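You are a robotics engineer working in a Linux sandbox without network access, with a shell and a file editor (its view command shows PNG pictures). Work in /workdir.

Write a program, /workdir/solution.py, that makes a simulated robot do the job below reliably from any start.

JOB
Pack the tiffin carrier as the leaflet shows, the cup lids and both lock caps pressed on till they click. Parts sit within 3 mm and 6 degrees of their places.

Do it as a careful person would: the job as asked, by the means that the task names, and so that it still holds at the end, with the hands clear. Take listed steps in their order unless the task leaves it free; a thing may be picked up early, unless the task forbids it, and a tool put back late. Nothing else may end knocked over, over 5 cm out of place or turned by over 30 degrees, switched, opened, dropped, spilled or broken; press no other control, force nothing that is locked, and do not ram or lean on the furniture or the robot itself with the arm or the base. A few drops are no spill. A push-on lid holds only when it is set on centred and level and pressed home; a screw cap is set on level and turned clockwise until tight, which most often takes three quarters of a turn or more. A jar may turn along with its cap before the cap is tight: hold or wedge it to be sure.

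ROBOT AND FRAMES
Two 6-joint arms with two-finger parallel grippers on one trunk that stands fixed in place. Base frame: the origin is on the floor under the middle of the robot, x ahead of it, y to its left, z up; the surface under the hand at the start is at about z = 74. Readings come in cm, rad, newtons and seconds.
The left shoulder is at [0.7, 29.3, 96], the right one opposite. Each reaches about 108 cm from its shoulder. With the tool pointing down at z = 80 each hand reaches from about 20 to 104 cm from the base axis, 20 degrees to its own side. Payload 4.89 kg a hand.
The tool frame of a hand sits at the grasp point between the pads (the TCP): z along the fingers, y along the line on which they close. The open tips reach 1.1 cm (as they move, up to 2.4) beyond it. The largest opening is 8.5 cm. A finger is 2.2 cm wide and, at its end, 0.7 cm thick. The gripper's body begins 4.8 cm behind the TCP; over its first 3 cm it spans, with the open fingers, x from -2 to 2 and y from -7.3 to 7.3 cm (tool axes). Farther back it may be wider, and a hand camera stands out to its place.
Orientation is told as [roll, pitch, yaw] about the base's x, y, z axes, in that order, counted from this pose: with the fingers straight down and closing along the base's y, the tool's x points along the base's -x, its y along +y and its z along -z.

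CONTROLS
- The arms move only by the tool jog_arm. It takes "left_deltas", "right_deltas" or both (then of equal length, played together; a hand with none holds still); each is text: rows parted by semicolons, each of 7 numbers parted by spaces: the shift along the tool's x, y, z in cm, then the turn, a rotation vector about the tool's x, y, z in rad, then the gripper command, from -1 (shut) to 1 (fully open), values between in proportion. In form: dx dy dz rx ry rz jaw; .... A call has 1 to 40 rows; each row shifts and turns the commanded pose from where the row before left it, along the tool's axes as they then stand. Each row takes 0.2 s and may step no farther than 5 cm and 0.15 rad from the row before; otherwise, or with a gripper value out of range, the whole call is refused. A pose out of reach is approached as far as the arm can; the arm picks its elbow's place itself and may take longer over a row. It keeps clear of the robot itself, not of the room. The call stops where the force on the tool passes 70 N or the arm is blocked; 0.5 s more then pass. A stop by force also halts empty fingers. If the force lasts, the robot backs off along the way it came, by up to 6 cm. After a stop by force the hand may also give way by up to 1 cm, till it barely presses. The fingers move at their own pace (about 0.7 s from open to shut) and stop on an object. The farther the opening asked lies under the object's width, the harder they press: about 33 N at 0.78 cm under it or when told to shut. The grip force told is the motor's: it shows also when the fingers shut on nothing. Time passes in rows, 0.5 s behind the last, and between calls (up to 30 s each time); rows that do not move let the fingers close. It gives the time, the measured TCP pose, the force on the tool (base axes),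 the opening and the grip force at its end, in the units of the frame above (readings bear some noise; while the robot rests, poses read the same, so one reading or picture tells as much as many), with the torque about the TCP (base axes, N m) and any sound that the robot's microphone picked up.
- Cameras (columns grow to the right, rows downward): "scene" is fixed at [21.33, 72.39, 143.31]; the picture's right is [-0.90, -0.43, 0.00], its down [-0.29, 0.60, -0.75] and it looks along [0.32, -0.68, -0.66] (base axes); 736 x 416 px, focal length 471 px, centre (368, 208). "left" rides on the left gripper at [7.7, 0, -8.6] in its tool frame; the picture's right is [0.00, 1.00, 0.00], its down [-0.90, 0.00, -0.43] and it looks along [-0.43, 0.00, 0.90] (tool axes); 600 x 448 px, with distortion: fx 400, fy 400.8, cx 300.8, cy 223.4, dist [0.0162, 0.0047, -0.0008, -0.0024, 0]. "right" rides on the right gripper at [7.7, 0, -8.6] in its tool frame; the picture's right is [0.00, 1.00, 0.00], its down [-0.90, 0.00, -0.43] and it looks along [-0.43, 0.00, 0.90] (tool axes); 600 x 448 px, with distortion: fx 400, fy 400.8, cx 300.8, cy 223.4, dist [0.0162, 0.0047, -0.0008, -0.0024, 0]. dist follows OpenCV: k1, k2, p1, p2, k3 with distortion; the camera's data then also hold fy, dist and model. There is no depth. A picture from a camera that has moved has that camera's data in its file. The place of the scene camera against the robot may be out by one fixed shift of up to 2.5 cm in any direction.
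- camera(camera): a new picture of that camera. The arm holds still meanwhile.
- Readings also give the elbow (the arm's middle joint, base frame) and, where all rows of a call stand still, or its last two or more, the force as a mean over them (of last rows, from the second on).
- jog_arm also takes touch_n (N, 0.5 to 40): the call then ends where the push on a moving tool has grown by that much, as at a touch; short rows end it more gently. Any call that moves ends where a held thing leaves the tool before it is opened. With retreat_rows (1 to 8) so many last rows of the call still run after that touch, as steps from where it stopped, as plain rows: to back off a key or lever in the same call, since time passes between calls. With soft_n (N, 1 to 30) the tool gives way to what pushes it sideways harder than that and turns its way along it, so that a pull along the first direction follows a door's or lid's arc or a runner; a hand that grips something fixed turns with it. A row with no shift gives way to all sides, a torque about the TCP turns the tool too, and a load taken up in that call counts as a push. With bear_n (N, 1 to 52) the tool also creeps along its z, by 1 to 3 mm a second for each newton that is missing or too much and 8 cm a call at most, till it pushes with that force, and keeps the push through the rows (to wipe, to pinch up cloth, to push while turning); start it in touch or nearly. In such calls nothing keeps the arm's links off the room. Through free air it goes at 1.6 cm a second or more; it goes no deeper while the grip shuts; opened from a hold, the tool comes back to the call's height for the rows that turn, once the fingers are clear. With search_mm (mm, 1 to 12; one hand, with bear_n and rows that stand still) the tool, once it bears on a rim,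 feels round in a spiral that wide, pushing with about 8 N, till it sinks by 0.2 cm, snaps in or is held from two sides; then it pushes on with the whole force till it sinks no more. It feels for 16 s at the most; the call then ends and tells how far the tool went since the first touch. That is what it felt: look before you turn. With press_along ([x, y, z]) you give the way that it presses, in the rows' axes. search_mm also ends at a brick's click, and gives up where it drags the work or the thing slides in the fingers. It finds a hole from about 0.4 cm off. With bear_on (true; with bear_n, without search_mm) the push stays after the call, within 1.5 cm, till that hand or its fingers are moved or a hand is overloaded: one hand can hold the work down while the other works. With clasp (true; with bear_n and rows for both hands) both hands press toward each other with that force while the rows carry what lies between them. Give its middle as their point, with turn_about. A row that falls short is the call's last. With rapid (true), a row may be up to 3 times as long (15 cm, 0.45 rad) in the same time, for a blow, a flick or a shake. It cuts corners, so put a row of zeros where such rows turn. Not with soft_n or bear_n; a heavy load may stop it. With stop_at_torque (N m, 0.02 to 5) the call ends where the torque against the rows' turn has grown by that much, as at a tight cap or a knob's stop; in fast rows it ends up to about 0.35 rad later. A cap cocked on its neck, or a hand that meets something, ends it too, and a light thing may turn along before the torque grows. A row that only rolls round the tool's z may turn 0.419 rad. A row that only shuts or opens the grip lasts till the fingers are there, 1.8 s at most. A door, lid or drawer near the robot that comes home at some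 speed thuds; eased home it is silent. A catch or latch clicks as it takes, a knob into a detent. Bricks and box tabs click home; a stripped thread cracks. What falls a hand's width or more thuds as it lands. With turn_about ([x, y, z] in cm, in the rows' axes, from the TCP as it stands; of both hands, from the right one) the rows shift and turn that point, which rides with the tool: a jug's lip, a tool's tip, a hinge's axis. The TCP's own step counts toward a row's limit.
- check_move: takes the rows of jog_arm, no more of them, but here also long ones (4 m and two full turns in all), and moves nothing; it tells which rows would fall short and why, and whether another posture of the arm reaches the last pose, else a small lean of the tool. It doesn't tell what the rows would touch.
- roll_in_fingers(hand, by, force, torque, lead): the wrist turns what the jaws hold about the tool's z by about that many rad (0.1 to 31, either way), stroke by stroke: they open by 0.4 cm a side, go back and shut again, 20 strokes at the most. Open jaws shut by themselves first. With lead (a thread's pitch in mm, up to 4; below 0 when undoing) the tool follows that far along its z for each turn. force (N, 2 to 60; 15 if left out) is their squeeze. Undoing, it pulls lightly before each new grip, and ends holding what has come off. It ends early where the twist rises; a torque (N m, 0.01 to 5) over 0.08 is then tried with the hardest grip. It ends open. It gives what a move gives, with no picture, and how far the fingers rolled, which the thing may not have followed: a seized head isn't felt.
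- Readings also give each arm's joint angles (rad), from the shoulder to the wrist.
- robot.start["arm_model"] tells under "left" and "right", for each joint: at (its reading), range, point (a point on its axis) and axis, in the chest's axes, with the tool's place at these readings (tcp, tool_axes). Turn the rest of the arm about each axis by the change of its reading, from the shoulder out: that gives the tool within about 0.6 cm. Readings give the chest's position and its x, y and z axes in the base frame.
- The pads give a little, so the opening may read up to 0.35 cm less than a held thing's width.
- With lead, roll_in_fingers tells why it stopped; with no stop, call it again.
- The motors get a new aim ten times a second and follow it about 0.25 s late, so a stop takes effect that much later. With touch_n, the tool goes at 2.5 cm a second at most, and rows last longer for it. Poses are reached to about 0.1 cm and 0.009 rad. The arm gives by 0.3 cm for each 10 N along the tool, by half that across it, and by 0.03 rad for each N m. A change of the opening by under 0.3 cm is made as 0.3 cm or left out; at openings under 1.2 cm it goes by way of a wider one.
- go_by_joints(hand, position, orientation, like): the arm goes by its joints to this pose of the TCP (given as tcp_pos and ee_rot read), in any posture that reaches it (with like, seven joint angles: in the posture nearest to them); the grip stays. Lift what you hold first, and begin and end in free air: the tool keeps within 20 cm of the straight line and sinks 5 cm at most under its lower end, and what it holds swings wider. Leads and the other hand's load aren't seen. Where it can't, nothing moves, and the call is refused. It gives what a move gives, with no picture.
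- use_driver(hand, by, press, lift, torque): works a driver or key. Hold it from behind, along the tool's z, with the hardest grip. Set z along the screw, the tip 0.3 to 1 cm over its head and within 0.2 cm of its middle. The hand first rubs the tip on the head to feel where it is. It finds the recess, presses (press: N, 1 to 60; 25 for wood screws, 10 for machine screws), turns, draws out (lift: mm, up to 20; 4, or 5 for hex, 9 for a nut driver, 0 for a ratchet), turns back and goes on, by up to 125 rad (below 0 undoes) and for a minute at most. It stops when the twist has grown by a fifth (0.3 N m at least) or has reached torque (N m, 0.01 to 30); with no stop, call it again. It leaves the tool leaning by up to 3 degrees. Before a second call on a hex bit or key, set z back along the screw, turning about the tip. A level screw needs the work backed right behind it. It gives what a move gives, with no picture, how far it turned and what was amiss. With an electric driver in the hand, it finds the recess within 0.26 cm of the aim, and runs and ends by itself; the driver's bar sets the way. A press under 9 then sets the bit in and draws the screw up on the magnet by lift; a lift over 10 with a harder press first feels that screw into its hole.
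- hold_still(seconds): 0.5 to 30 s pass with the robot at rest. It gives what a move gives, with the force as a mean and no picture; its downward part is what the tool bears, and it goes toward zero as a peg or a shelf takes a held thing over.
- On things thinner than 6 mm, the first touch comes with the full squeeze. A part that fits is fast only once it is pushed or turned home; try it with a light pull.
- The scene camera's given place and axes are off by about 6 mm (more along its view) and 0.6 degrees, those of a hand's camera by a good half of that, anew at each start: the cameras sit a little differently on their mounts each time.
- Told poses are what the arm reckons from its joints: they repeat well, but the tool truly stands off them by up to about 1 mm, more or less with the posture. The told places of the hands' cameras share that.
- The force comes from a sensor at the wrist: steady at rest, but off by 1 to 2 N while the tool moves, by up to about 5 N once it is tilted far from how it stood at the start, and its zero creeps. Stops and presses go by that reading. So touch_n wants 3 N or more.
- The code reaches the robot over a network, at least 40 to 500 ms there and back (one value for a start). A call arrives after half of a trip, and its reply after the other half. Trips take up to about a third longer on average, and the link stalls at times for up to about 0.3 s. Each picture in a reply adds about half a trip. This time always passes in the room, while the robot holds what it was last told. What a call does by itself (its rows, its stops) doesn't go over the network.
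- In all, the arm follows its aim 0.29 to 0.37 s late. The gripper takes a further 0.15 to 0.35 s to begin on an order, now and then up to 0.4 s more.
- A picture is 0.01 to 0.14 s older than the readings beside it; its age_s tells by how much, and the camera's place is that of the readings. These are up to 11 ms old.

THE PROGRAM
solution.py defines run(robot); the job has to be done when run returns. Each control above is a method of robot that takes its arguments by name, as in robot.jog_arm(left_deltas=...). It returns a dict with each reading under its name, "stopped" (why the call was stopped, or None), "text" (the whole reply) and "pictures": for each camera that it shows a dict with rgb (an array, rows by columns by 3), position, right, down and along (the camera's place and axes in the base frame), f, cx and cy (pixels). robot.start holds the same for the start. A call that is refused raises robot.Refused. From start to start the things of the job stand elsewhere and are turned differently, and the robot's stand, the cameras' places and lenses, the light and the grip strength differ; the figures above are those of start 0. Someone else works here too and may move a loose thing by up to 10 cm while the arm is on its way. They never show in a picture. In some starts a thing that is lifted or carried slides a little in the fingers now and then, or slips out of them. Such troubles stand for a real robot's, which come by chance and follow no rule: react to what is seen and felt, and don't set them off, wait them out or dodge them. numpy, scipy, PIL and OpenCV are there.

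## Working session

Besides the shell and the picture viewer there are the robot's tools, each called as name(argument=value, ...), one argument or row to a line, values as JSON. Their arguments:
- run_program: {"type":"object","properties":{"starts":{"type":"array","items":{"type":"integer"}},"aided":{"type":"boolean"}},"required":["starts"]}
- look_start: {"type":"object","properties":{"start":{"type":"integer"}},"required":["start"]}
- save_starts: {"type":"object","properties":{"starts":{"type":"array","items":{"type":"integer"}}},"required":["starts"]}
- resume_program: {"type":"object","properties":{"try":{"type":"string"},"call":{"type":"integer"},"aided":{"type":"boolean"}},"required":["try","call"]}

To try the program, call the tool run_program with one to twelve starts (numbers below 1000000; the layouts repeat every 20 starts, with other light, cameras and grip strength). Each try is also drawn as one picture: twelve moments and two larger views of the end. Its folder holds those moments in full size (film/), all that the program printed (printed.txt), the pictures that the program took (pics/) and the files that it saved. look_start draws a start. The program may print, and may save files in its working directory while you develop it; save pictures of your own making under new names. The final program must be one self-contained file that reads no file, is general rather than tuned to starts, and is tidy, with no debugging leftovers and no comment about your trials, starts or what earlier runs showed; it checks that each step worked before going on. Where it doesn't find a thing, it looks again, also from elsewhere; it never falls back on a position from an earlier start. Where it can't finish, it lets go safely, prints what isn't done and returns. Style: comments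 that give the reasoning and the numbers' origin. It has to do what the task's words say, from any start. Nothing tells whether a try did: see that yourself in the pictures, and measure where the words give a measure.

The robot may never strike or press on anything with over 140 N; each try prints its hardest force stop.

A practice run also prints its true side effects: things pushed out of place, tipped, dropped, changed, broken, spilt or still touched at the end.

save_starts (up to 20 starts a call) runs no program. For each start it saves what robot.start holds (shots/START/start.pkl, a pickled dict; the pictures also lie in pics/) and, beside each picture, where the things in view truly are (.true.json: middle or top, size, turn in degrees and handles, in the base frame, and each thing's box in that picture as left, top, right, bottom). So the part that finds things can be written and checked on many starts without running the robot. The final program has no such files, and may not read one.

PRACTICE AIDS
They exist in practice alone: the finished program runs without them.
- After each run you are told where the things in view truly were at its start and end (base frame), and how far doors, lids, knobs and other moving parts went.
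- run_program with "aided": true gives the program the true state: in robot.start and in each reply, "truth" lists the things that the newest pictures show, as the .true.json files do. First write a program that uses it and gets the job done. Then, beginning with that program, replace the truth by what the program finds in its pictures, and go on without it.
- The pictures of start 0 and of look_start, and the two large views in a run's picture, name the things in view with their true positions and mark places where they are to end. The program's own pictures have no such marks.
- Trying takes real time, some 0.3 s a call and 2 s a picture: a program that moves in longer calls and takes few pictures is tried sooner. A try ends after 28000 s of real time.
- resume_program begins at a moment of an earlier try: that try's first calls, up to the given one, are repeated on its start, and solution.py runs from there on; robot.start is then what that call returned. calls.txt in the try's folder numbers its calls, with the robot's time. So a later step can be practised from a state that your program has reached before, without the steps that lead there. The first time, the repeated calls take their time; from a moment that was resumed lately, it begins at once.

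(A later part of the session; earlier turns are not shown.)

```bash
cd /workdir; ls; ls src dev tools; wc -l src/*.py dev/*.py tools/*.py; cat src/10_geometry.py src/20_parts.py
```

```text
dev
out
pics
runs
shots
solution.py
src
start0
tools
dev:
looks.py
survey.py

src:
10_geometry.py
20_parts.py
30_vision.py
40_arm.py
50_room.py
60_bench.py

tools:
ba.py
chk.py
colstat.py
crop.py
dump.py
e1.py
e2.py
e3.py
e4.py
e5.py
e6.py
e7.py
e8.py
explib.py
g1.py
g2.py
g3.py
g4.py
lib.py
mont.py
mosaic.py
plan_view.py
t1.py
t_detect.py
t_map.py
vis0.py
   83 src/10_geometry.py
  315 src/20_parts.py
  249 src/30_vision.py
  132 src/40_arm.py
  110 src/50_room.py
  209 src/60_bench.py
   30 dev/looks.py
   20 dev/survey.py
   53 tools/ba.py
   19 tools/chk.py
   37 tools/colstat.py
   10 tools/crop.py
    9 tools/dump.py
   10 tools/e1.py
   29 tools/e2.py
   17 tools/e3.py
   20 tools/e4.py
   17 tools/e5.py
   31 tools/e6.py
   34 tools/e7.py
   24 tools/e8.py
   72 tools/explib.py
   23 tools/g1.py
   64 tools/g2.py
   17 tools/g3.py
   13 tools/g4.py
   29 tools/lib.py
   11 tools/mont.py
   14 tools/mosaic.py
   25 tools/plan_view.py
   16 tools/t1.py
   13 tools/t_detect.py
    9 tools/t_map.py
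   89 tools/vis0.py
 1853 total
import itertools
import math

import cv2
import numpy as np
from scipy.spatial.transform import Rotation

inverse = np.linalg.inv
length = np.linalg.norm


class Setback(Exception):
    """A step did not work. It may be tried again after a new look."""


# ---------------------------------------------------------------------------- geometry

def pose(rotation=np.eye(3), position=(0, 0, 0)):
    result = np.eye(4)
    result[:3, :3], result[:3, 3] = rotation, position
    return result


def shift(x=0.0, y=0.0, z=0.0):
    return pose(position=(x, y, z))


def turn(axis, degrees):
    return twist(np.r_[0, 0, 0, math.radians(degrees) * np.eye(3)["xyz".index(axis)]])


def twist(step):
    """The pose for a shift (first three numbers) and a rotation vector (last three, rad)."""
    return pose(cv2.Rodrigues(np.array(step[3:6], float))[0], step[:3])


def untwist(frame):
    return np.r_[frame[:3, 3], Rotation.from_matrix(frame[:3, :3]).as_rotvec()]


def moved(frame, points):
    return np.asarray(points, float) @ frame[:3, :3].T + frame[:3, 3]


def unit(vectors):
    return vectors / np.maximum(length(vectors, axis=-1, keepdims=True), 1e-9)


def angle_between(a, b):
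    return math.degrees(math.atan2(length(np.cross(a, b)), np.dot(a, b)))


def tilt_of(frame):
    return angle_between(frame[:3, 2], (0, 0, 1))


def yaw_of(frame):
    return math.degrees(math.atan2(frame[1, 0], frame[0, 0]))


def upright(position, yaw=0.0):
    return shift(*position) @ turn("z", yaw)


def gap_between(a, b):
    """How far two poses lie apart, seen from above."""
    return length(a[:2, 3] - b[:2, 3])


def circle(radius, z=0.0, middle=(0, 0), count=None):
    """Points on a level circle, by default some 5 mm apart."""
    count = count or max(6, round(4 * math.pi * radius))
    angles = (np.arange(count) + 0.5) * 2 * math.pi / count
    return np.c_[middle[0] + radius * np.cos(angles), middle[1] + radius * np.sin(angles),
                 np.full(count, z)]


def box_corners(box):
    """The corners of a box that is given as (x0, x1, y0, y1, z0, z1)."""
    return np.array(list(itertools.product(box[0:2], box[2:4], box[4:6])), float)


DOWN = turn("y", 180)  # the tool with its fingers down, closing along the base's y

# ---------------------------------------------------------------------------- the parts
# Sizes are measured from close pictures of the parts. A part's frame stands at its foot as it
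# rests on the board, with x along its eyes, sleeves or length.

TABLE, BOARD = 74.0, 75.0
ROD_X, ROD_TOP = 8.0, 18.9
LIGHT, WARM, YELLOW, GREEN, RED = range(5)  # the channels of a Shot


def edge(points, channel):
    """Samples of an edge. Seen from the camera, the channel is higher to the left of their order."""
    return np.c_[points, unit(np.gradient(points, axis=0)), np.full(len(points), channel)]


def straight(start, end, count=None):
    count = count or 2 + round(2 * length(np.subtract(end, start)))
    return np.linspace(start, end, count)


def lathe(profile, middle=(0, 0), count=None):
    """Points on a turned shape that is given as (radius, z) pairs."""
    return np.vstack([circle(radius, z, middle, count) for radius, z in profile])


def wall(radius, top, middle=(0, 0)):
    return lathe([(radius, z) for z in np.arange(top, 0, -0.8)], middle)


def outline(body, eye, channel, count=48):
    """The edge that a convex body shows to an eye."""
    rays = body - eye
    along = unit(rays.mean(0))
    right = unit(np.cross(along, np.eye(3)[np.argmin(abs(along))]))
    flat = np.c_[rays @ right, rays @ np.cross(right, along)] / (rays @ along)[:, None]
    hull = cv2.convexHull(flat.astype(np.float32), returnPoints=False).ravel()
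    hull = np.r_[hull, hull[0]]
    run = np.r_[0, np.cumsum(length(np.diff(flat[hull], axis=0), axis=1))]
    steps = (np.arange(count) + 0.5) * run[-1] / count
    return edge(np.stack([np.interp(steps, run, body[hull, axis]) for axis in range(3)], 1), channel)


def tip_reach(opening):
    """How far the fingertips lie beyond the TCP: 2.4 when shut, less as their 5.7 cm links swing out."""
    return 2.4 - 5.7 + math.sqrt(5.7 ** 2 - max(opening / 2 - 0.6, 0) ** 2)


def pinch(point, opening, lean=0.0):
    """The tool pose with the middle of the fingertips at a point, leaning about the closing line."""
    return shift(*point) @ turn("y", lean) @ DOWN @ shift(z=-tip_reach(opening))


class Kind:
    """What the program knows about one sort of part."""

    name = None
    count = 1           # how many there are
    colour = None       # limits of log(red / green) and log(green / blue) of a telling patch
    patch = None        # that patch's area and height
    height = None
    body = None         # points that span its outline
    shell = None        # points that a hand has to keep clear of
    spin = 15           # it looks and fits the same after a turn by so many degrees
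    distance = 19       # from where a close look is taken
    width = None        # between the pads
    squeeze = 0.0       # the opening asked to hold it; 0 is the full force
    play = 0.7          # room for each finger on the way down to it
    drop = 0.0          # it is let go this far over its place; with 0 it is set down by touch
    leans = (0, 12, -12, 24, -24)
    threaded = False    # it goes over or between the rods
    slack = (1, 0.1, 1, 1, 15, 1.5)  # how it can shift and turn in the tool's axes between the flat pads

    @property
    def middle(self):
        return np.array([0, 0, self.height / 2])

    @property
    def radius(self):
        return length(self.shell[:, :2], axis=1).max()

    def edges(self, eye):
        return outline(self.body, eye, WARM)

    def spins(self):
        return [turn("z", angle) for angle in range(0, 360, self.spin)]

    def grasp(self, lean):
        raise NotImplementedError

    def grasps(self):
        """Tool poses in the part's frame, each with a cost. An upright tool is the plainest."""
        return [(abs(lean) / 12, self.grasp(lean)) for lean in self.leans]


class Frame(Kind):
    name = "frame"
    colour, patch = (-0.15, 0.1, -0.22, 0.09), (163, 1.3)
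    height, spin, distance = 1.4, 180, 32
    body = lathe([(7.2, 0.5), (7.2, 1.4)])
    shell = np.vstack([lathe([(r, 1.4) for r in (2, 4, 6, 7.2)])]
                      + [lathe([(0.3, z) for z in np.arange(ROD_TOP, 0, -0.8)], (x, 0), 4) for x in (-ROD_X, ROD_X)])

    def edges(self, eye):
        rim = circle(7.2, 1.4, count=64)
        found = [edge(rim, LIGHT)[abs(rim[:, 1]) > 1.2]]
        for sign in (-1, 1):  # the lugs that carry the rods
            corners = sign * np.array([[7.4, -1, 0], [8.75, -1, 0], [8.75, 1, 0], [7.4, 1, 0]]) + (0, 0, 1.26)
            found += [edge(straight(a, b, 7)[1:-1], LIGHT) for a, b in zip(corners, corners[1:])]
        return np.vstack(found)


def ring_ends(z):
    """The free outer edges of the two steel rings that go over the rods."""
    rings = np.vstack([edge(circle(0.88, z, (x, 0), 24), LIGHT) for x in (-ROD_X, ROD_X)])
    return rings[abs(rings[:, 0]) > 7.6]


class Tier(Kind):
    """White inside with a navy rim. It is pinched by its wall, as it is too wide for the jaws."""

    colour, patch = (-0.15, 0.12, -0.2, 0.12), (139, 5.1)
    height, spin, distance = 5.2, 180, 29
    width, play, threaded = 0.44, 1.1, True
    slack = (1, 0.15, 1, 3, 15, 8)
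    body = lathe([(6.3, 0), (6.9, 1.5), (6.9, 5.2)])
    rim = edge(circle(6.663, 5.1, count=72), LIGHT)
    eyes = ring_ends(4.62)
    shell = np.vstack([wall(6.9, 5.2), circle(6.66, 5.2), eyes[:, :3], lathe([(1, 0.5), (3, 0.5), (5, 0.5)])])

    def __init__(self, name, paint, fittings):
        self.name = name
        self.paint = paint  # the outer wall's log(red / green) and log(green / blue)
        self.fittings = np.vstack(fittings)
        self.shell = np.vstack([self.shell, self.fittings[:, :3]])

    def edges(self, eye):
        inner = self.fittings[:, :3]  # these show only through the mouth
        at_rim = inner + (eye - inner) * ((5.2 - inner[:, 2]) / (eye[2] - inner[:, 2]))[:, None]
        return np.vstack([self.rim, self.eyes, self.fittings[length(at_rim[:, :2], axis=1) < 6.4]])

    def grasps(self):
        # Square to the eyes, the hand keeps farthest from the rods. The tips go 2.7 cm down the wall.
        return [(abs(swing) / 20 + abs(lean) / 12, turn("z", swing) @ shift(y=6.78) @ turn("z", flip)
                 @ pinch((0, 0, 2.5), self.width, lean))
                for swing in (0, 15, -15, 30, -30, 45, -45) for flip in (0, 180) for lean in self.leans]


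def ring_seats(middles, outer, inner):
    return [edge(circle(radius, 1.2, middle, 24)[::way], LIGHT)
            for middle in middles for radius, way in ((outer, 1), (inner, -1))]


class Cup(Kind):
    name, count = "dhal cup", 2
    colour, patch = (0.05, 0.37, 0.5, 2.5), (17, 2.8)
    height, width, squeeze = 3.0, 5.0, 4.6
    body = lathe([(2.25, 0), (2.53, 3.0)])
    shell = np.vstack([wall(2.5, 3.0), circle(1.2, 3.0)])

    def edges(self, eye):
        # The wall mirrors what is around it, so only the rim tells.
        return np.vstack([edge(circle(2.35, 3.0, count=48), WARM), edge(circle(2.53, 3.0, count=24), LIGHT)])

    def grasp(self, lean):
        return pinch((0, 0, 1.5), self.width, lean)


class Lid(Kind):
    name, count = "cup lid", 2
    colour, patch = (0.22, 0.75, 0.45, 2.0), (29, 1.1)
    height, width, squeeze = 1.55, 5.8, 5.3
    body = lathe([(2.9, 0), (2.9, 1.45), (2.7, 1.55)], count=72)
    shell = np.vstack([wall(2.9, 1.55), lathe([(0.6, 1.55), (1.8, 1.55)])])

    def grasp(self, lean):
        return pinch((0, 0, 0.35 + 0.8 * abs(math.sin(math.radians(lean)))), self.width, lean)


def rounded_box(half, radius):
    ball = unit(np.array(list(itertools.product((0, 0.5, 1), repeat=3))[1:])) * radius
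    signs = np.array(list(itertools.product((-1, 1), repeat=3)))
    return (signs[:, None] * (np.subtract(half, radius) + ball)).reshape(-1, 3) + (0, 0, half[2])


class Roti(Kind):
    name, count = "roti parcel", 2
    colour, patch = (-1.0, -0.15, 0.33, 2.0), (9, 3.0)  # the leaf band
    height, spin, distance = 3.1, 180, 22
    width, squeeze = 3.95, 3.6
    # The gap between the two parcels takes only the thin end of a finger, hence the shallow
    # grip and the release just above the floor.
    drop = 0.35
    body = rounded_box((4.2, 1.95, 1.55), 0.45)
    shell = np.vstack([straight((-4.0, y, z), (4.0, y, z)) for y, z in
                       ((-1.95, 1), (-1.95, 2), (-1.85, 2.9), (-1, 3.1), (0, 3.1), (1, 3.1), (1.85, 2.9),
                        (1.95, 2), (1.95, 1))])
    band = np.vstack([edge(straight((1.1 * s, -1.3 * s, 3.12), (1.1 * s, 1.3 * s, 3.12), 8), GREEN) for s in (-1, 1)])

    def edges(self, eye):
        return np.vstack([outline(self.body, eye, YELLOW, 64), self.band])

    def grasp(self, lean):
        return pinch((0, 0, 2.25), self.width, lean)


class Vadai(Kind):
    name, count = "vadai", 4
    colour, patch = (0.3, 0.8, 0.36, 1.6), (14, 1.1)
    height, distance = 2.2, 17
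    width, squeeze = 4.15, 3.75  # this squeezes with 2 to 3 N, well under the 7 N that dent it
    drop = 0.35                  # keeps the fingers off the seat's ring and the load off the vadai
    body = lathe([(1.15 + 0.93 * math.cos(a), 1.1 + 1.1 * math.sin(a)) for a in np.linspace(-1.5, 1.5, 15)], count=40)
    shell = lathe([(2.1, 1.1), (1.8, 1.9), (1.1, 2.2)])

    def grasp(self, lean):
        return pinch((0, 0, 0.65), self.width, lean)


class Cover(Kind):
    name = "cover"
    colour, patch = (-1.0, -0.13, -0.05, 0.45), (145, 0.9)
    height, distance, width = 3.3, 29, 2.39
    play, threaded = 1.1, True
    body = lathe([(6.91, 0.65), (6.91, 0.92)], count=72)
    shell = np.vstack([lathe([(r, 0.95) for r in (2.5, 4, 5.5, 6.9)]), wall(1.2, 3.3)])

    def edges(self, eye):
        return outline(self.body, eye, GREEN, 72)

    def grasp(self, lean):
        return pinch((0, 0, 1.4 + 0.8 * abs(math.sin(math.radians(lean)))), self.width, lean)


class Handle(Kind):
    name = "handle"
    colour, patch = (0.1, 0.45, 0.25, 0.65), (13, 6.8)  # the wooden bar
    height, spin, distance, width = 7.7, 180, 27, 1.77
    play, threaded = 1.1, True
    slack = (1, 0.1, 1, 10, 15, 1.5)  # the round bar can also roll
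    sleeves = ring_ends(2.2)
    bar = moved(shift(z=6.83) @ turn("y", 90), lathe([(0.88, -3.6), (0.88, 3.6)], count=32))
    body = np.vstack([bar] + [wall(0.88, 2.2, (x, 0)) for x in (-ROD_X, ROD_X)])
    shell = np.vstack([body[len(bar):]] + [straight((-3.6, y, z), (3.6, y, z)) for y, z in
                                           ((-0.88, 6.83), (0, 7.7), (0.88, 6.83))]
                      + [straight((s * 5.8, y, 2.2), (s * 5.8, y, 6.3)) for s in (-1, 1) for y in (-0.3, 0.3)]
                      + [straight((-5.3, 0, 7.1), (5.3, 0, 7.1))])

    def edges(self, eye):
        return np.vstack([outline(self.bar, eye, YELLOW, 40), self.sleeves])

    def grasp(self, lean):
        return shift(z=6.83) @ pinch((0, 0, 0), self.width, lean) @ shift(z=1.3)


class Cap(Kind):
    """It rests on its side, with the bore at -x and the closed, coned end at +x."""

    name, count = "lock cap", 2
    colour, patch = (-0.05, 0.5, 0.42, 3.0), (3.6, 0.85)
    height, distance, width = 1.7, 15, 1.69
    play, threaded = 0.9, True
    lying = shift(x=-1.05, z=0.85) @ turn("y", 90)  # from its own axes: z from the bore to the top
    body = moved(lying, lathe([(0.835, 0), (0.835, 1.74), (0.47, 2.08)], count=32))
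    shell = moved(lying, lathe([(0.85, 0), (0.85, 0.9), (0.85, 1.75), (0.48, 2.1)]))

    def edges(self, eye):
        return outline(self.body, eye, WARM, 40)

    def spins(self):
        return [self.lying @ spin @ inverse(self.lying) for spin in super().spins()]

    def grasps(self):
        # Leaning 45 degrees toward the closed end, the tool leans as much the other way once the
        # cap stands upright. A lean of 0 serves to turn the cap round on the board.
        return [(abs(lean - 45) / 12, shift(z=0.85) @ turn("y", lean) @ turn("z", flip) @ DOWN
                 @ shift(z=0.3 - tip_reach(self.width)))
                for lean in (45, 33, 57, 22, 0) for flip in (0, 180)]


class Board(Kind):
    name, size = "board", (34, 88)
    colour, height = (0.18, 0.42, -0.02, 0.19), 1.0
    body = box_corners((-17, 17, -44, 44, 0, 1))
    shell = np.vstack([straight(a, b) for a, b in zip(body[[1, 3, 7, 5]], body[[3, 7, 5, 1]])])

    def edges(self, eye):
        return outline(self.body, eye, RED, 120)


class Leaflet(Kind):
    """An A3 sheet that leans back by 30 degrees. Its frame lies 2.5 cm behind its foot."""

    name, size = "leaflet", (5, 42)
    colour = (-0.12, 0.08, -0.12, 0.1)
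    shell = np.vstack([straight((s / 2 - 3, -22, s * 0.87), (s / 2 - 3, 22, s * 0.87), 23) for s in range(1, 33, 2)])


CUP_SEATS = [(0, -3.29), (0, 3.29)]
VADAI_SEATS = list(itertools.product((-2.61, 2.61), repeat=2))
GREEN_TIER = Tier("green tier", (-0.17, 0.31), ring_seats(CUP_SEATS, 2.666, 2.36))
CREAM_TIER = Tier("cream tier", (0.16, 0.33),
                  [edge(straight((5.5 * s, 0.135 * s, 2.2), (-5.5 * s, 0.135 * s, 2.2)), LIGHT) for s in (-1, 1)])
PINK_TIER = Tier("pink tier", (0.45, 0.0), ring_seats(VADAI_SEATS, 2.51, 2.215))
TIERS = (GREEN_TIER, CREAM_TIER, PINK_TIER)
FRAME, CUP, LID, ROTI, VADAI = Frame(), Cup(), Lid(), Roti(), Vadai()
COVER, HANDLE, CAP = Cover(), Handle(), Cap()
KINDS = (FRAME, *TIERS, CUP, LID, ROTI, VADAI, COVER, HANDLE, CAP)


def finger_boxes(opening):
    """The finger on the +y side, from its tip to its linkage, as boxes in the tool frame."""
    inner, tip = opening / 2, tip_reach(opening)
    return np.array([(-half, half, inner, inner + thick, tip - far, tip - near) for half, thick, near, far in
                     ((1.1, 0.65, 0, 0.65), (1.1, 1.3, 0.65, 3.9), (0.8, 1.8, 2.6, 3.4), (0.8, 2.3, 3.4, 4.2),
                      (0.8, 3.2, 4.2, 5.6), (1.95, 1.3, 3.9, 7.0), (1.0, 4.3, 5.6, 7.5))])
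```

```bash
cd /workdir; cat src/30_vision.py src/40_arm.py
```

```text
# ---------------------------------------------------------------------------- seeing

class Shot:
    """A hand camera's picture, with what is needed to lay a model over it."""

    def __init__(self, picture, arm):
        self.arm, self.tool, self.told = arm, arm.aim, told_camera(picture)
        self.focal = np.array([picture["f"], picture.get("fy", picture["f"])])
        self.centre = np.array([picture["cx"], picture["cy"]])
        self.lens = np.array(picture.get("dist", np.zeros(5)), float)
        rgb = cv2.GaussianBlur(picture["rgb"].astype(np.float32), (0, 0), 0.7)
        self.size = np.array(rgb.shape[1::-1])
        # Ratios of colours hold through shade and exposure; the added 4 tames the grain in the dark.
        red, green, blue = cv2.split(np.log(rgb + 4))
        self.colours = np.dstack([red - green, green - blue, rgb.mean(2)])
        # Each channel is scaled so that a step of 1 within two pixels stands clear of the grain.
        self.channels = [rgb.mean(2) / 7, ((red + green) / 2 - blue) / 0.07, (green - blue) / 0.035,
                         (green - red) / 0.07, (red - 2 * green + blue) / 0.04]
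        fingers = finger_boxes(arm.reading("gripper_width"))
        self.fingers = np.vstack([fingers, fingers[:, [0, 1, 3, 2, 4, 5]] * (1, 1, -1, -1, 1, 1)])
        self.load = None  # the outline of a held part, which hides what lies behind it

    @property
    def camera(self):
        return self.told @ self.arm.correction

    @property
    def eye(self):
        return self.camera[:3, 3]

    def project(self, points):
        local = moved(inverse(self.camera), points)
        x, y = (local[:, :2] / np.maximum(local[:, 2:], 0.1)).clip(-3, 3).T
        k1, k2, p1, p2 = self.lens[:4]
        r2 = x * x + y * y
        gain = 1 + k1 * r2 + k2 * r2 * r2
        return self.centre + self.focal * np.c_[x * gain + 2 * p1 * x * y + p2 * (r2 + 2 * x * x),
                                                y * gain + 2 * p2 * x * y + p1 * (r2 + 2 * y * y)]

    def point_at(self, pixel, z):
        """Where a pixel's ray meets a level plane. The lens bends it too little to matter here."""
        ray = self.camera[:3, :3] @ np.r_[(pixel - self.centre) / self.focal, 1]
        return self.eye + ray * (z - self.eye[2]) / min(ray[2], -0.05)

    def shows(self, points):
        """Which points lie in the picture and behind neither the fingers nor the load."""
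        pixels = self.project(points)
        shown = ((pixels > 3) & (pixels < self.size - 4)).all(1)
        if self.load is not None:
            shown &= sample(self.load, pixels[:, None])[:, 0] == 0
        low = shown & (pixels[:, 1] > self.centre[1])  # the fingers are in the picture's lower half
        if low.any():
            to_tool = inverse(self.tool)
            eye = moved(to_tool, self.eye)
            rays = (moved(to_tool, points[low]) - eye + 1e-9).T[:, None]
            sides = [(self.fingers[:, k::2] + grow - eye).T[..., None] / rays for k, grow in ((0, -0.05), (1, 0.05))]
            enter, leave = np.minimum(*sides).max(0), np.maximum(*sides).min(0)
            shown[low] = ~((enter < leave) & (enter > 0) & (enter < 0.97)).any(0)
        return shown

    def hide(self, points):
        self.load = np.zeros(self.size[::-1], np.uint8)
        hull = cv2.convexHull(self.project(points).astype(np.int32))
        cv2.fillConvexPoly(self.load, hull, 255)
        cv2.polylines(self.load, [hull], True, 255, 12)

    def mask(self, colour):
        limits = np.array([[colour[0], colour[2], 25], [colour[1], colour[3], 256]])
        return cv2.inRange(self.colours, *limits)


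def sample(image, pixels):
    """The image's values at (..., 2) pixel positions."""
    grid = pixels.astype(np.float32).reshape(len(pixels), -1, 2)
    values = cv2.remap(image, grid, None, cv2.INTER_LINEAR, borderMode=cv2.BORDER_REPLICATE)
    return values.reshape(pixels.shape[:-1] + image.shape[2:])


class Match:
    """A model's edges laid over a picture, each with the way to the nearest such edge in it."""

    def __init__(self, shot, kind, place, reach):
        edges = kind.edges(moved(inverse(place), shot.eye))
        points = moved(place, edges[:, :3])
        shown = shot.shows(points)
        self.shot, self.share_shown = shot, shown.mean()
        edges, self.points = edges[shown], points[shown]
        self.offset, self.found = np.zeros(len(edges)), np.zeros(len(edges), bool)
        self.pull = np.zeros((len(edges), 3))  # how a point's motion moves its edge, in px per cm
        if len(edges):
            self.search(edges, place, reach)

    def search(self, edges, place, reach):
        shot = self.shot
        pixels = shot.project(self.points)
        along = unit(shot.project(self.points + 0.01 * edges[:, 3:6] @ place[:3, :3].T) - pixels)
        outward = along[:, ::-1] * (-1, 1)
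        steps = np.arange(-reach - 2, reach + 3)
        lines = (pixels[:, None, None] + outward[:, None, None] * steps[:, None, None]
                 + along[:, None, None] * np.array([-1, 0, 1])[:, None])
        profile = np.zeros((len(edges), len(steps)))
        for channel in set(edges[:, 6].astype(int)):
            rows = edges[:, 6] == channel
            profile[rows] = sample(shot.channels[channel], lines[rows]).mean(2)
        fall = profile[:, :-2] - profile[:, 2:]
        before, here, after, steps = fall[:, :-2], fall[:, 1:-1], fall[:, 2:], steps[2:-2]
        merit = np.where((here >= before) & (here > after) & (here > 1),
                         np.sqrt(abs(here)) * np.exp(-(steps / reach) ** 2), 0)
        best = np.arange(len(edges)), merit.argmax(1)
        bend = np.minimum(before[best] - 2 * here[best] + after[best], -1e-6)
        self.offset = steps[best[1]] + np.clip((before[best] - after[best]) / bend / 2, -0.5, 0.5)
        self.found = merit[best] > 0
        local = moved(inverse(shot.camera), self.points)
        slope = np.c_[outward, -(outward * local[:, :2]).sum(1) / local[:, 2]]
        self.pull = shot.focal[0] / local[:, 2:] * slope @ shot.camera[:3, :3].T

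    def levers(self, axes):
        """How the edges move with a twist of the part in these axes."""
        return np.c_[self.pull @ axes[:3, :3], np.cross(self.points - axes[:3, 3], self.pull) @ axes[:3, :3]]


def agreement(matches, within=1.5):
    """The share of the shown edges that the pictures bear out; 0 where too little is shown."""
    if max(match.share_shown for match in matches) < 0.25:
        return 0.0
    return np.concatenate([m.found * np.exp(-(m.offset / within) ** 2 / 2) for m in matches]).mean()


def robust_step(matches, levers, reach, spread, so_far):
    """The least-squares step that closes the offsets, held by a prior and deaf to stray edges."""
    offsets = np.concatenate([match.offset for match in matches])
    found = np.concatenate([match.found for match in matches])
    stiffness = np.diag(1 / np.square(spread))
    step = np.zeros(len(spread))
    for scale in (reach, reach / 2, reach / 4, reach / 4):
        weights = found / (1 + ((offsets - levers @ step) / max(scale, 0.7)) ** 2) / max(scale, 1.5) ** 2
        step = np.linalg.solve((levers.T * weights) @ levers + stiffness,
                               (levers.T * weights) @ offsets - stiffness @ so_far)
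    return step


def spread(x, y, z, roll, pitch, yaw):
    """How far a guess may be off, in cm and degrees."""
    return np.r_[x, y, z, np.radians([roll, pitch, yaw])] + 1e-4


LEVEL = spread(3, 3, 0.15, 0, 0, 20)
FREE = spread(3, 3, 2, 25, 25, 20)


def fit(kind, guess, shots, doubt, reaches=(12, 8, 5, 3, 2), axes=None):
    """Moves a guessed pose until the part's edges lie on those in the pictures. Gives pose and agreement."""
    axes = shift(*moved(guess, kind.middle)) if axes is None else axes
    change, place = np.zeros(6), guess
    for reach in reaches:
        matches = [Match(shot, kind, place, reach) for shot in shots]
        change += robust_step(matches, np.vstack([m.levers(axes) for m in matches]), reach, doubt, change)
        place = axes @ twist(change) @ inverse(axes) @ guess
    return place, agreement([Match(shot, kind, place, 3) for shot in shots])


def best_fit(kind, guesses, shots, doubt, keep=3, reaches=(12, 8, 5, 3, 2), axes=None):
    """Fits from the most promising of several guesses and gives the best outcome."""
    if len(guesses) > keep:
        guesses = sorted(guesses, key=lambda guess: -agreement(
            [Match(shot, kind, guess, reaches[0]) for shot in shots], reaches[0] / 3))[:keep]
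    return max((fit(kind, guess, shots, doubt, reaches, axes) for guess in guesses), key=lambda result: result[1])


def fit_any_yaw(kind, guess, shot, doubt):
    """As fit, for a part of which only the middle is known."""
    if kind.spin < 180 and kind is not CAP:
        return fit(kind, guess, [shot], doubt, (8, 5, 3))
    for step, reaches in ((15, (8, 5, 3)), (6, (4, 3, 2))):
        guesses = [guess @ turn("z", angle) for angle in range(0, 180, step)]
        guess, score = best_fit(kind, guesses, [shot], doubt, 2, reaches)
    return guess, score


def patches(shot, kind):
    """The middles of the patches in a picture that have the kind's colour and about its size."""
    area, z = kind.patch[0], BOARD + kind.patch[1]
    scale = shot.focal[0] / length(shot.point_at(shot.centre, z) - shot.eye)
    # Closing bridges a string, a rod or a hole; opening parts neighbours that touch in the picture.
    mask = shot.mask(kind.colour)
    for operation, size in ((cv2.MORPH_CLOSE, 0.7), (cv2.MORPH_OPEN, 0.3 * math.sqrt(area))):
        brush = cv2.getStructuringElement(cv2.MORPH_ELLIPSE, (round(size * scale / 2) * 2 + 1,) * 2)
        mask = cv2.morphologyEx(mask, operation, brush)
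    _, _, stats, middles = cv2.connectedComponentsWithStats(mask)
    for pixels, middle in zip(stats[1:, cv2.CC_STAT_AREA], middles[1:]):
        point, right, below = (shot.point_at(middle + step, z) for step in ((0, 0), (1, 0), (0, 1)))
        if 0.45 < pixels * length(np.cross(right - point, below - point)) / area < 2.4:
            yield point


def painted_as(place, shots):
    """Which tier stands there, by the colour of its outer wall."""
    points = moved(place, circle(6.8, 3.0))
    outward = unit(points - moved(place, (0, 0, 3.0)))
    colours = np.vstack([sample(shot.colours, shot.project(points))[
        shot.shows(points) & ((outward * unit(shot.eye - points)).sum(1) > 0.25)] for shot in shots])
    if len(colours) < 8:
        return None
    return min(TIERS, key=lambda tier: length(np.median(colours[:, :2], axis=0) - tier.paint))


def detect(kind, shots, is_taken):
    """The poses of the parts of a kind that pictures from high up show, the surest first."""
    found, tried = [], []
    for point in (point for shot in shots for point in patches(shot, kind)):
        guess = upright((*point[:2], BOARD))
        if (is_taken(guess) or any(gap_between(guess, other) < 0.7 for other in tried)
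                or any(gap_between(guess, place) < 1.6 for _, place in found)):
            continue
        tried.append(guess)
        near = [shot for shot in shots if shot.shows(moved(guess, kind.body[::4])).mean() > 0.7]
        near = sorted(near, key=lambda shot: length(shot.eye - point))[:3]
        if not near or (kind in TIERS and painted_as(guess, shots) is not kind):
            continue
        place, _ = fit_any_yaw(kind, guess, near[0], spread(3, 3, 0.3, 2, 2, 20))
        place, score = fit(kind, place, near, spread(1, 1, 1, 10, 10, 10), (5, 3, 2))
        if score > 0.5 and all(gap_between(place, other) > 1.6 for _, other in found):
            found.append((score, place))
    return sorted(found, key=lambda result: -result[0])


def find_rectangle(kind, shots, z, may_lie_at):
    """Where on a level plane a rectangle of the kind's colour stands out most from its surround."""
    shape, corner = (90, 170), np.array([30, -80])  # 1 cm cells over all that the arms reach
    points = np.c_[np.indices(shape).reshape(2, -1).T + corner, np.full(np.prod(shape), z)]
    votes, looks = np.zeros(shape), np.full(shape, 1e-3)
    for shot in shots:
        shown = shot.shows(points).reshape(shape)
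        votes += shown * sample(shot.mask(kind.colour), shot.project(points).reshape(*shape, 2)) / 255
        looks += shown
    maps = np.dstack([votes / looks, may_lie_at(points).reshape(shape)])
    inner = (kind.size[1] | 1, kind.size[0] | 1)
    outer = (inner[0] + 6, inner[1] + 6)
    results = []
    for yaw in range(-30, 31):
        turning = cv2.getRotationMatrix2D((shape[1] / 2, shape[0] / 2), yaw, 1)
        share, allowed = cv2.split(
            cv2.warpAffine(maps, turning, shape[::-1], flags=cv2.INTER_LINEAR | cv2.WARP_INVERSE_MAP))
        inside, around = (cv2.boxFilter(share, -1, size, normalize=False) for size in (inner, outer))
        contrast = inside / np.prod(inner) - (around - inside) / (np.prod(outer) - np.prod(inner))
        _, top, _, spot = cv2.minMaxLoc(contrast * allowed)
        results.append((top, upright((*(corner + (turning @ (*spot, 1))[::-1]), TABLE), yaw)))
    return max(results, key=lambda result: result[0])

# ---------------------------------------------------------------------------- the arms

FULL_OPENING = 8.53


def posture(side, tools):
    """Solves the arm for many tool poses. The lengths are those of robot.start["arm_model"].

    Gives the span that upper arm and forearm have to bridge (they add up to 81.7), the last
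    joint's angle and the arm's bearing (both rad), and points along wrist and forearm.
    """
    sign = 1 if side == "left" else -1
    shoulder = np.array([6.0, 42.0 * sign, 96.0])
    tool_x, tool_z = tools[:, :3, 0], tools[:, :3, 2]
    wrist = tools[:, :3, 3] - 24.2 * tool_z
    east, north = (wrist - shoulder)[:, :2].T
    bearing = np.arctan2(north, east) + sign * np.arcsin(np.minimum(13.4 / np.hypot(east, north), 1))
    out = np.c_[np.cos(bearing), np.sin(bearing), 0 * bearing]
    across = np.cross((0, 0, 1), out)
    link = unit(np.cross(tool_z, across))
    bend = wrist - 10 * link
    forearm_end = bend + 13.4 * sign * across
    span = length(forearm_end - shoulder, axis=1)
    rise = np.arcsin((forearm_end - shoulder)[:, 2] / span) + np.arccos(
        np.clip((42.5 ** 2 + span ** 2 - 39.2 ** 2) / (2 * 42.5 * span), -1, 1))
    elbow = shoulder + 42.5 * (out * np.cos(rise)[:, None] + np.outer(np.sin(rise), (0, 0, 1)))
    roll = np.arctan2((np.cross(tool_x, link) * tool_z).sum(1), -(tool_x * link).sum(1))
    links = [wrist + 5 * tool_z, wrist, wrist - 2 * tool_z, bend - 2 * link, bend + 3 * link,
             (bend + forearm_end) / 2] + [forearm_end + f * (elbow - forearm_end) for f in np.arange(0, 0.7, 0.15)]
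    return span, roll, bearing, np.stack(links, 1)


def reachable(side, tools):
    """True for poses with the elbow neither stretched nor folded and the wrist off its stop at 3.05 rad."""
    span, roll, _, _ = posture(side, tools)
    return (span < 80.7) & (span > 25) & (abs(roll) < 2.95)


def glide(side, start, end, step, ease=False):
    """Tool poses from start (left out) to end, at most `step` cm and 1.8 * step degrees apart.

    The turn is split into a spin about the vertical and a lean, so a level load stays level, and
    the spin goes round the way that keeps the wrist off its stop.
    """
    change = end[:3, :3] @ start[:3, :3].T
    quaternion = Rotation.from_matrix(change).as_quat()
    spin = 2 * math.atan2(quaternion[2], quaternion[3])
    lean = Rotation.from_matrix(turn("z", -math.degrees(spin))[:3, :3] @ change).as_rotvec()
    _, roll, bearing, _ = posture(side, np.array([start, end]))
    spin += 2 * math.pi * round((np.diff(bearing - roll)[0] - spin) / (2 * math.pi))
    travel = end[:3, 3] - start[:3, 3]
    count = max(1, math.ceil(max(length(travel), math.degrees(math.hypot(spin, length(lean))) / 1.8) / step))
    weights = np.r_[0.25, 0.6, np.ones(count - 1), 0.6, 0.25] if ease and count > 1 else np.ones(count)
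    share = np.cumsum(weights)[:, None] / weights.sum()
    tools = np.tile(np.eye(4), (len(share), 1, 1))
    tools[:, :3, :3] = (Rotation.from_rotvec(share * (0, 0, spin))
                        * Rotation.from_rotvec(share * lean)).as_matrix() @ start[:3, :3]
    tools[:, :3, 3] = start[:3, 3] + share * travel
    return tools


def told_camera(picture):
    left, _, right = np.linalg.svd(np.c_[picture["right"], picture["down"], picture["along"]])
    return pose(left @ right, picture["position"])


class Arm:
    """One arm with its gripper and camera.

    The tool's pose is taken from the camera's told pose whenever there is a picture, so that
    what the camera measures and where the tool is sent share one frame.
    """

    def __init__(self, robot, side):
        self.robot, self.side = robot, side
        self.reply = robot.start
        self.offset = np.zeros(3)       # tool by the camera minus tool by the readings
        self.aim = self.felt_pose()
        self.mount = inverse(self.aim) @ told_camera(robot.start["pictures"][side])
        self.correction = np.eye(4)     # the true camera in the told camera's frame
        self.opening = FULL_OPENING     # as last asked
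        self.load = None                # the part in the fingers
        self.hold = None                # its pose in the tool frame

    def reading(self, name):
        return self.reply[f"{self.side}_{name}"]

    def felt_pose(self):
        attitude = Rotation.from_euler("xyz", self.reading("ee_rot")).as_matrix() @ DOWN[:3, :3]
        return pose(attitude, np.add(self.reading("tcp_pos"), self.offset))

    def follow(self, tools, **options):
        """Sends the tool through these poses, a row each. Gives the reason of a stop, or None."""
        for first in range(0, len(tools), 40):
            rows = []
            for tool in tools[first:first + 40]:
                row = np.r_[untwist(inverse(self.aim) @ tool), 2 * self.opening / FULL_OPENING - 1]
                rows.append(" ".join(f"{value:.5f}" for value in row))
                self.aim = tool
            self.reply = self.robot.jog_arm(**{f"{self.side}_deltas": "; ".join(rows)}, **options)
            if self.reply["stopped"]:
                self.aim = self.felt_pose()
                return self.reply["stopped"]
        return None

    def move(self, *waypoints, step=4.0):
        """A move through free air. Two rows of rest at its end let the arm settle."""
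        corners = [self.aim, *waypoints]
        tools = [tool for start, end in zip(corners, waypoints)
                 for tool in glide(self.side, start, end, step, ease=True)]
        stopped = self.follow(tools + [corners[-1]] * 2)
        if stopped:
            raise Setback(f"the {self.side} arm was stopped: {stopped}")

    def grip(self, opening):
        """Asks for an opening and gives the width that the fingers reached."""
        self.opening = min(opening, FULL_OPENING)
        self.follow([self.aim])
        return self.reading("gripper_width")

    def shoot(self):
        picture = self.robot.camera(camera=self.side)["pictures"][self.side]
        self.aim = told_camera(picture) @ inverse(self.mount)
        self.offset = self.aim[:3, 3] - self.reading("tcp_pos")
        return Shot(picture, self)

    def viewpoint(self, target, distance, yaw, pitch):
        """The tool pose that shows the target just above the picture's middle, clear of the fingers."""
        attitude = turn("z", yaw) @ turn("y", pitch) @ DOWN
        seen_at = moved(attitude @ self.mount, distance * unit(np.array([0, -0.08, 1])))
        return shift(*(np.asarray(target) - seen_at)) @ attitude
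```

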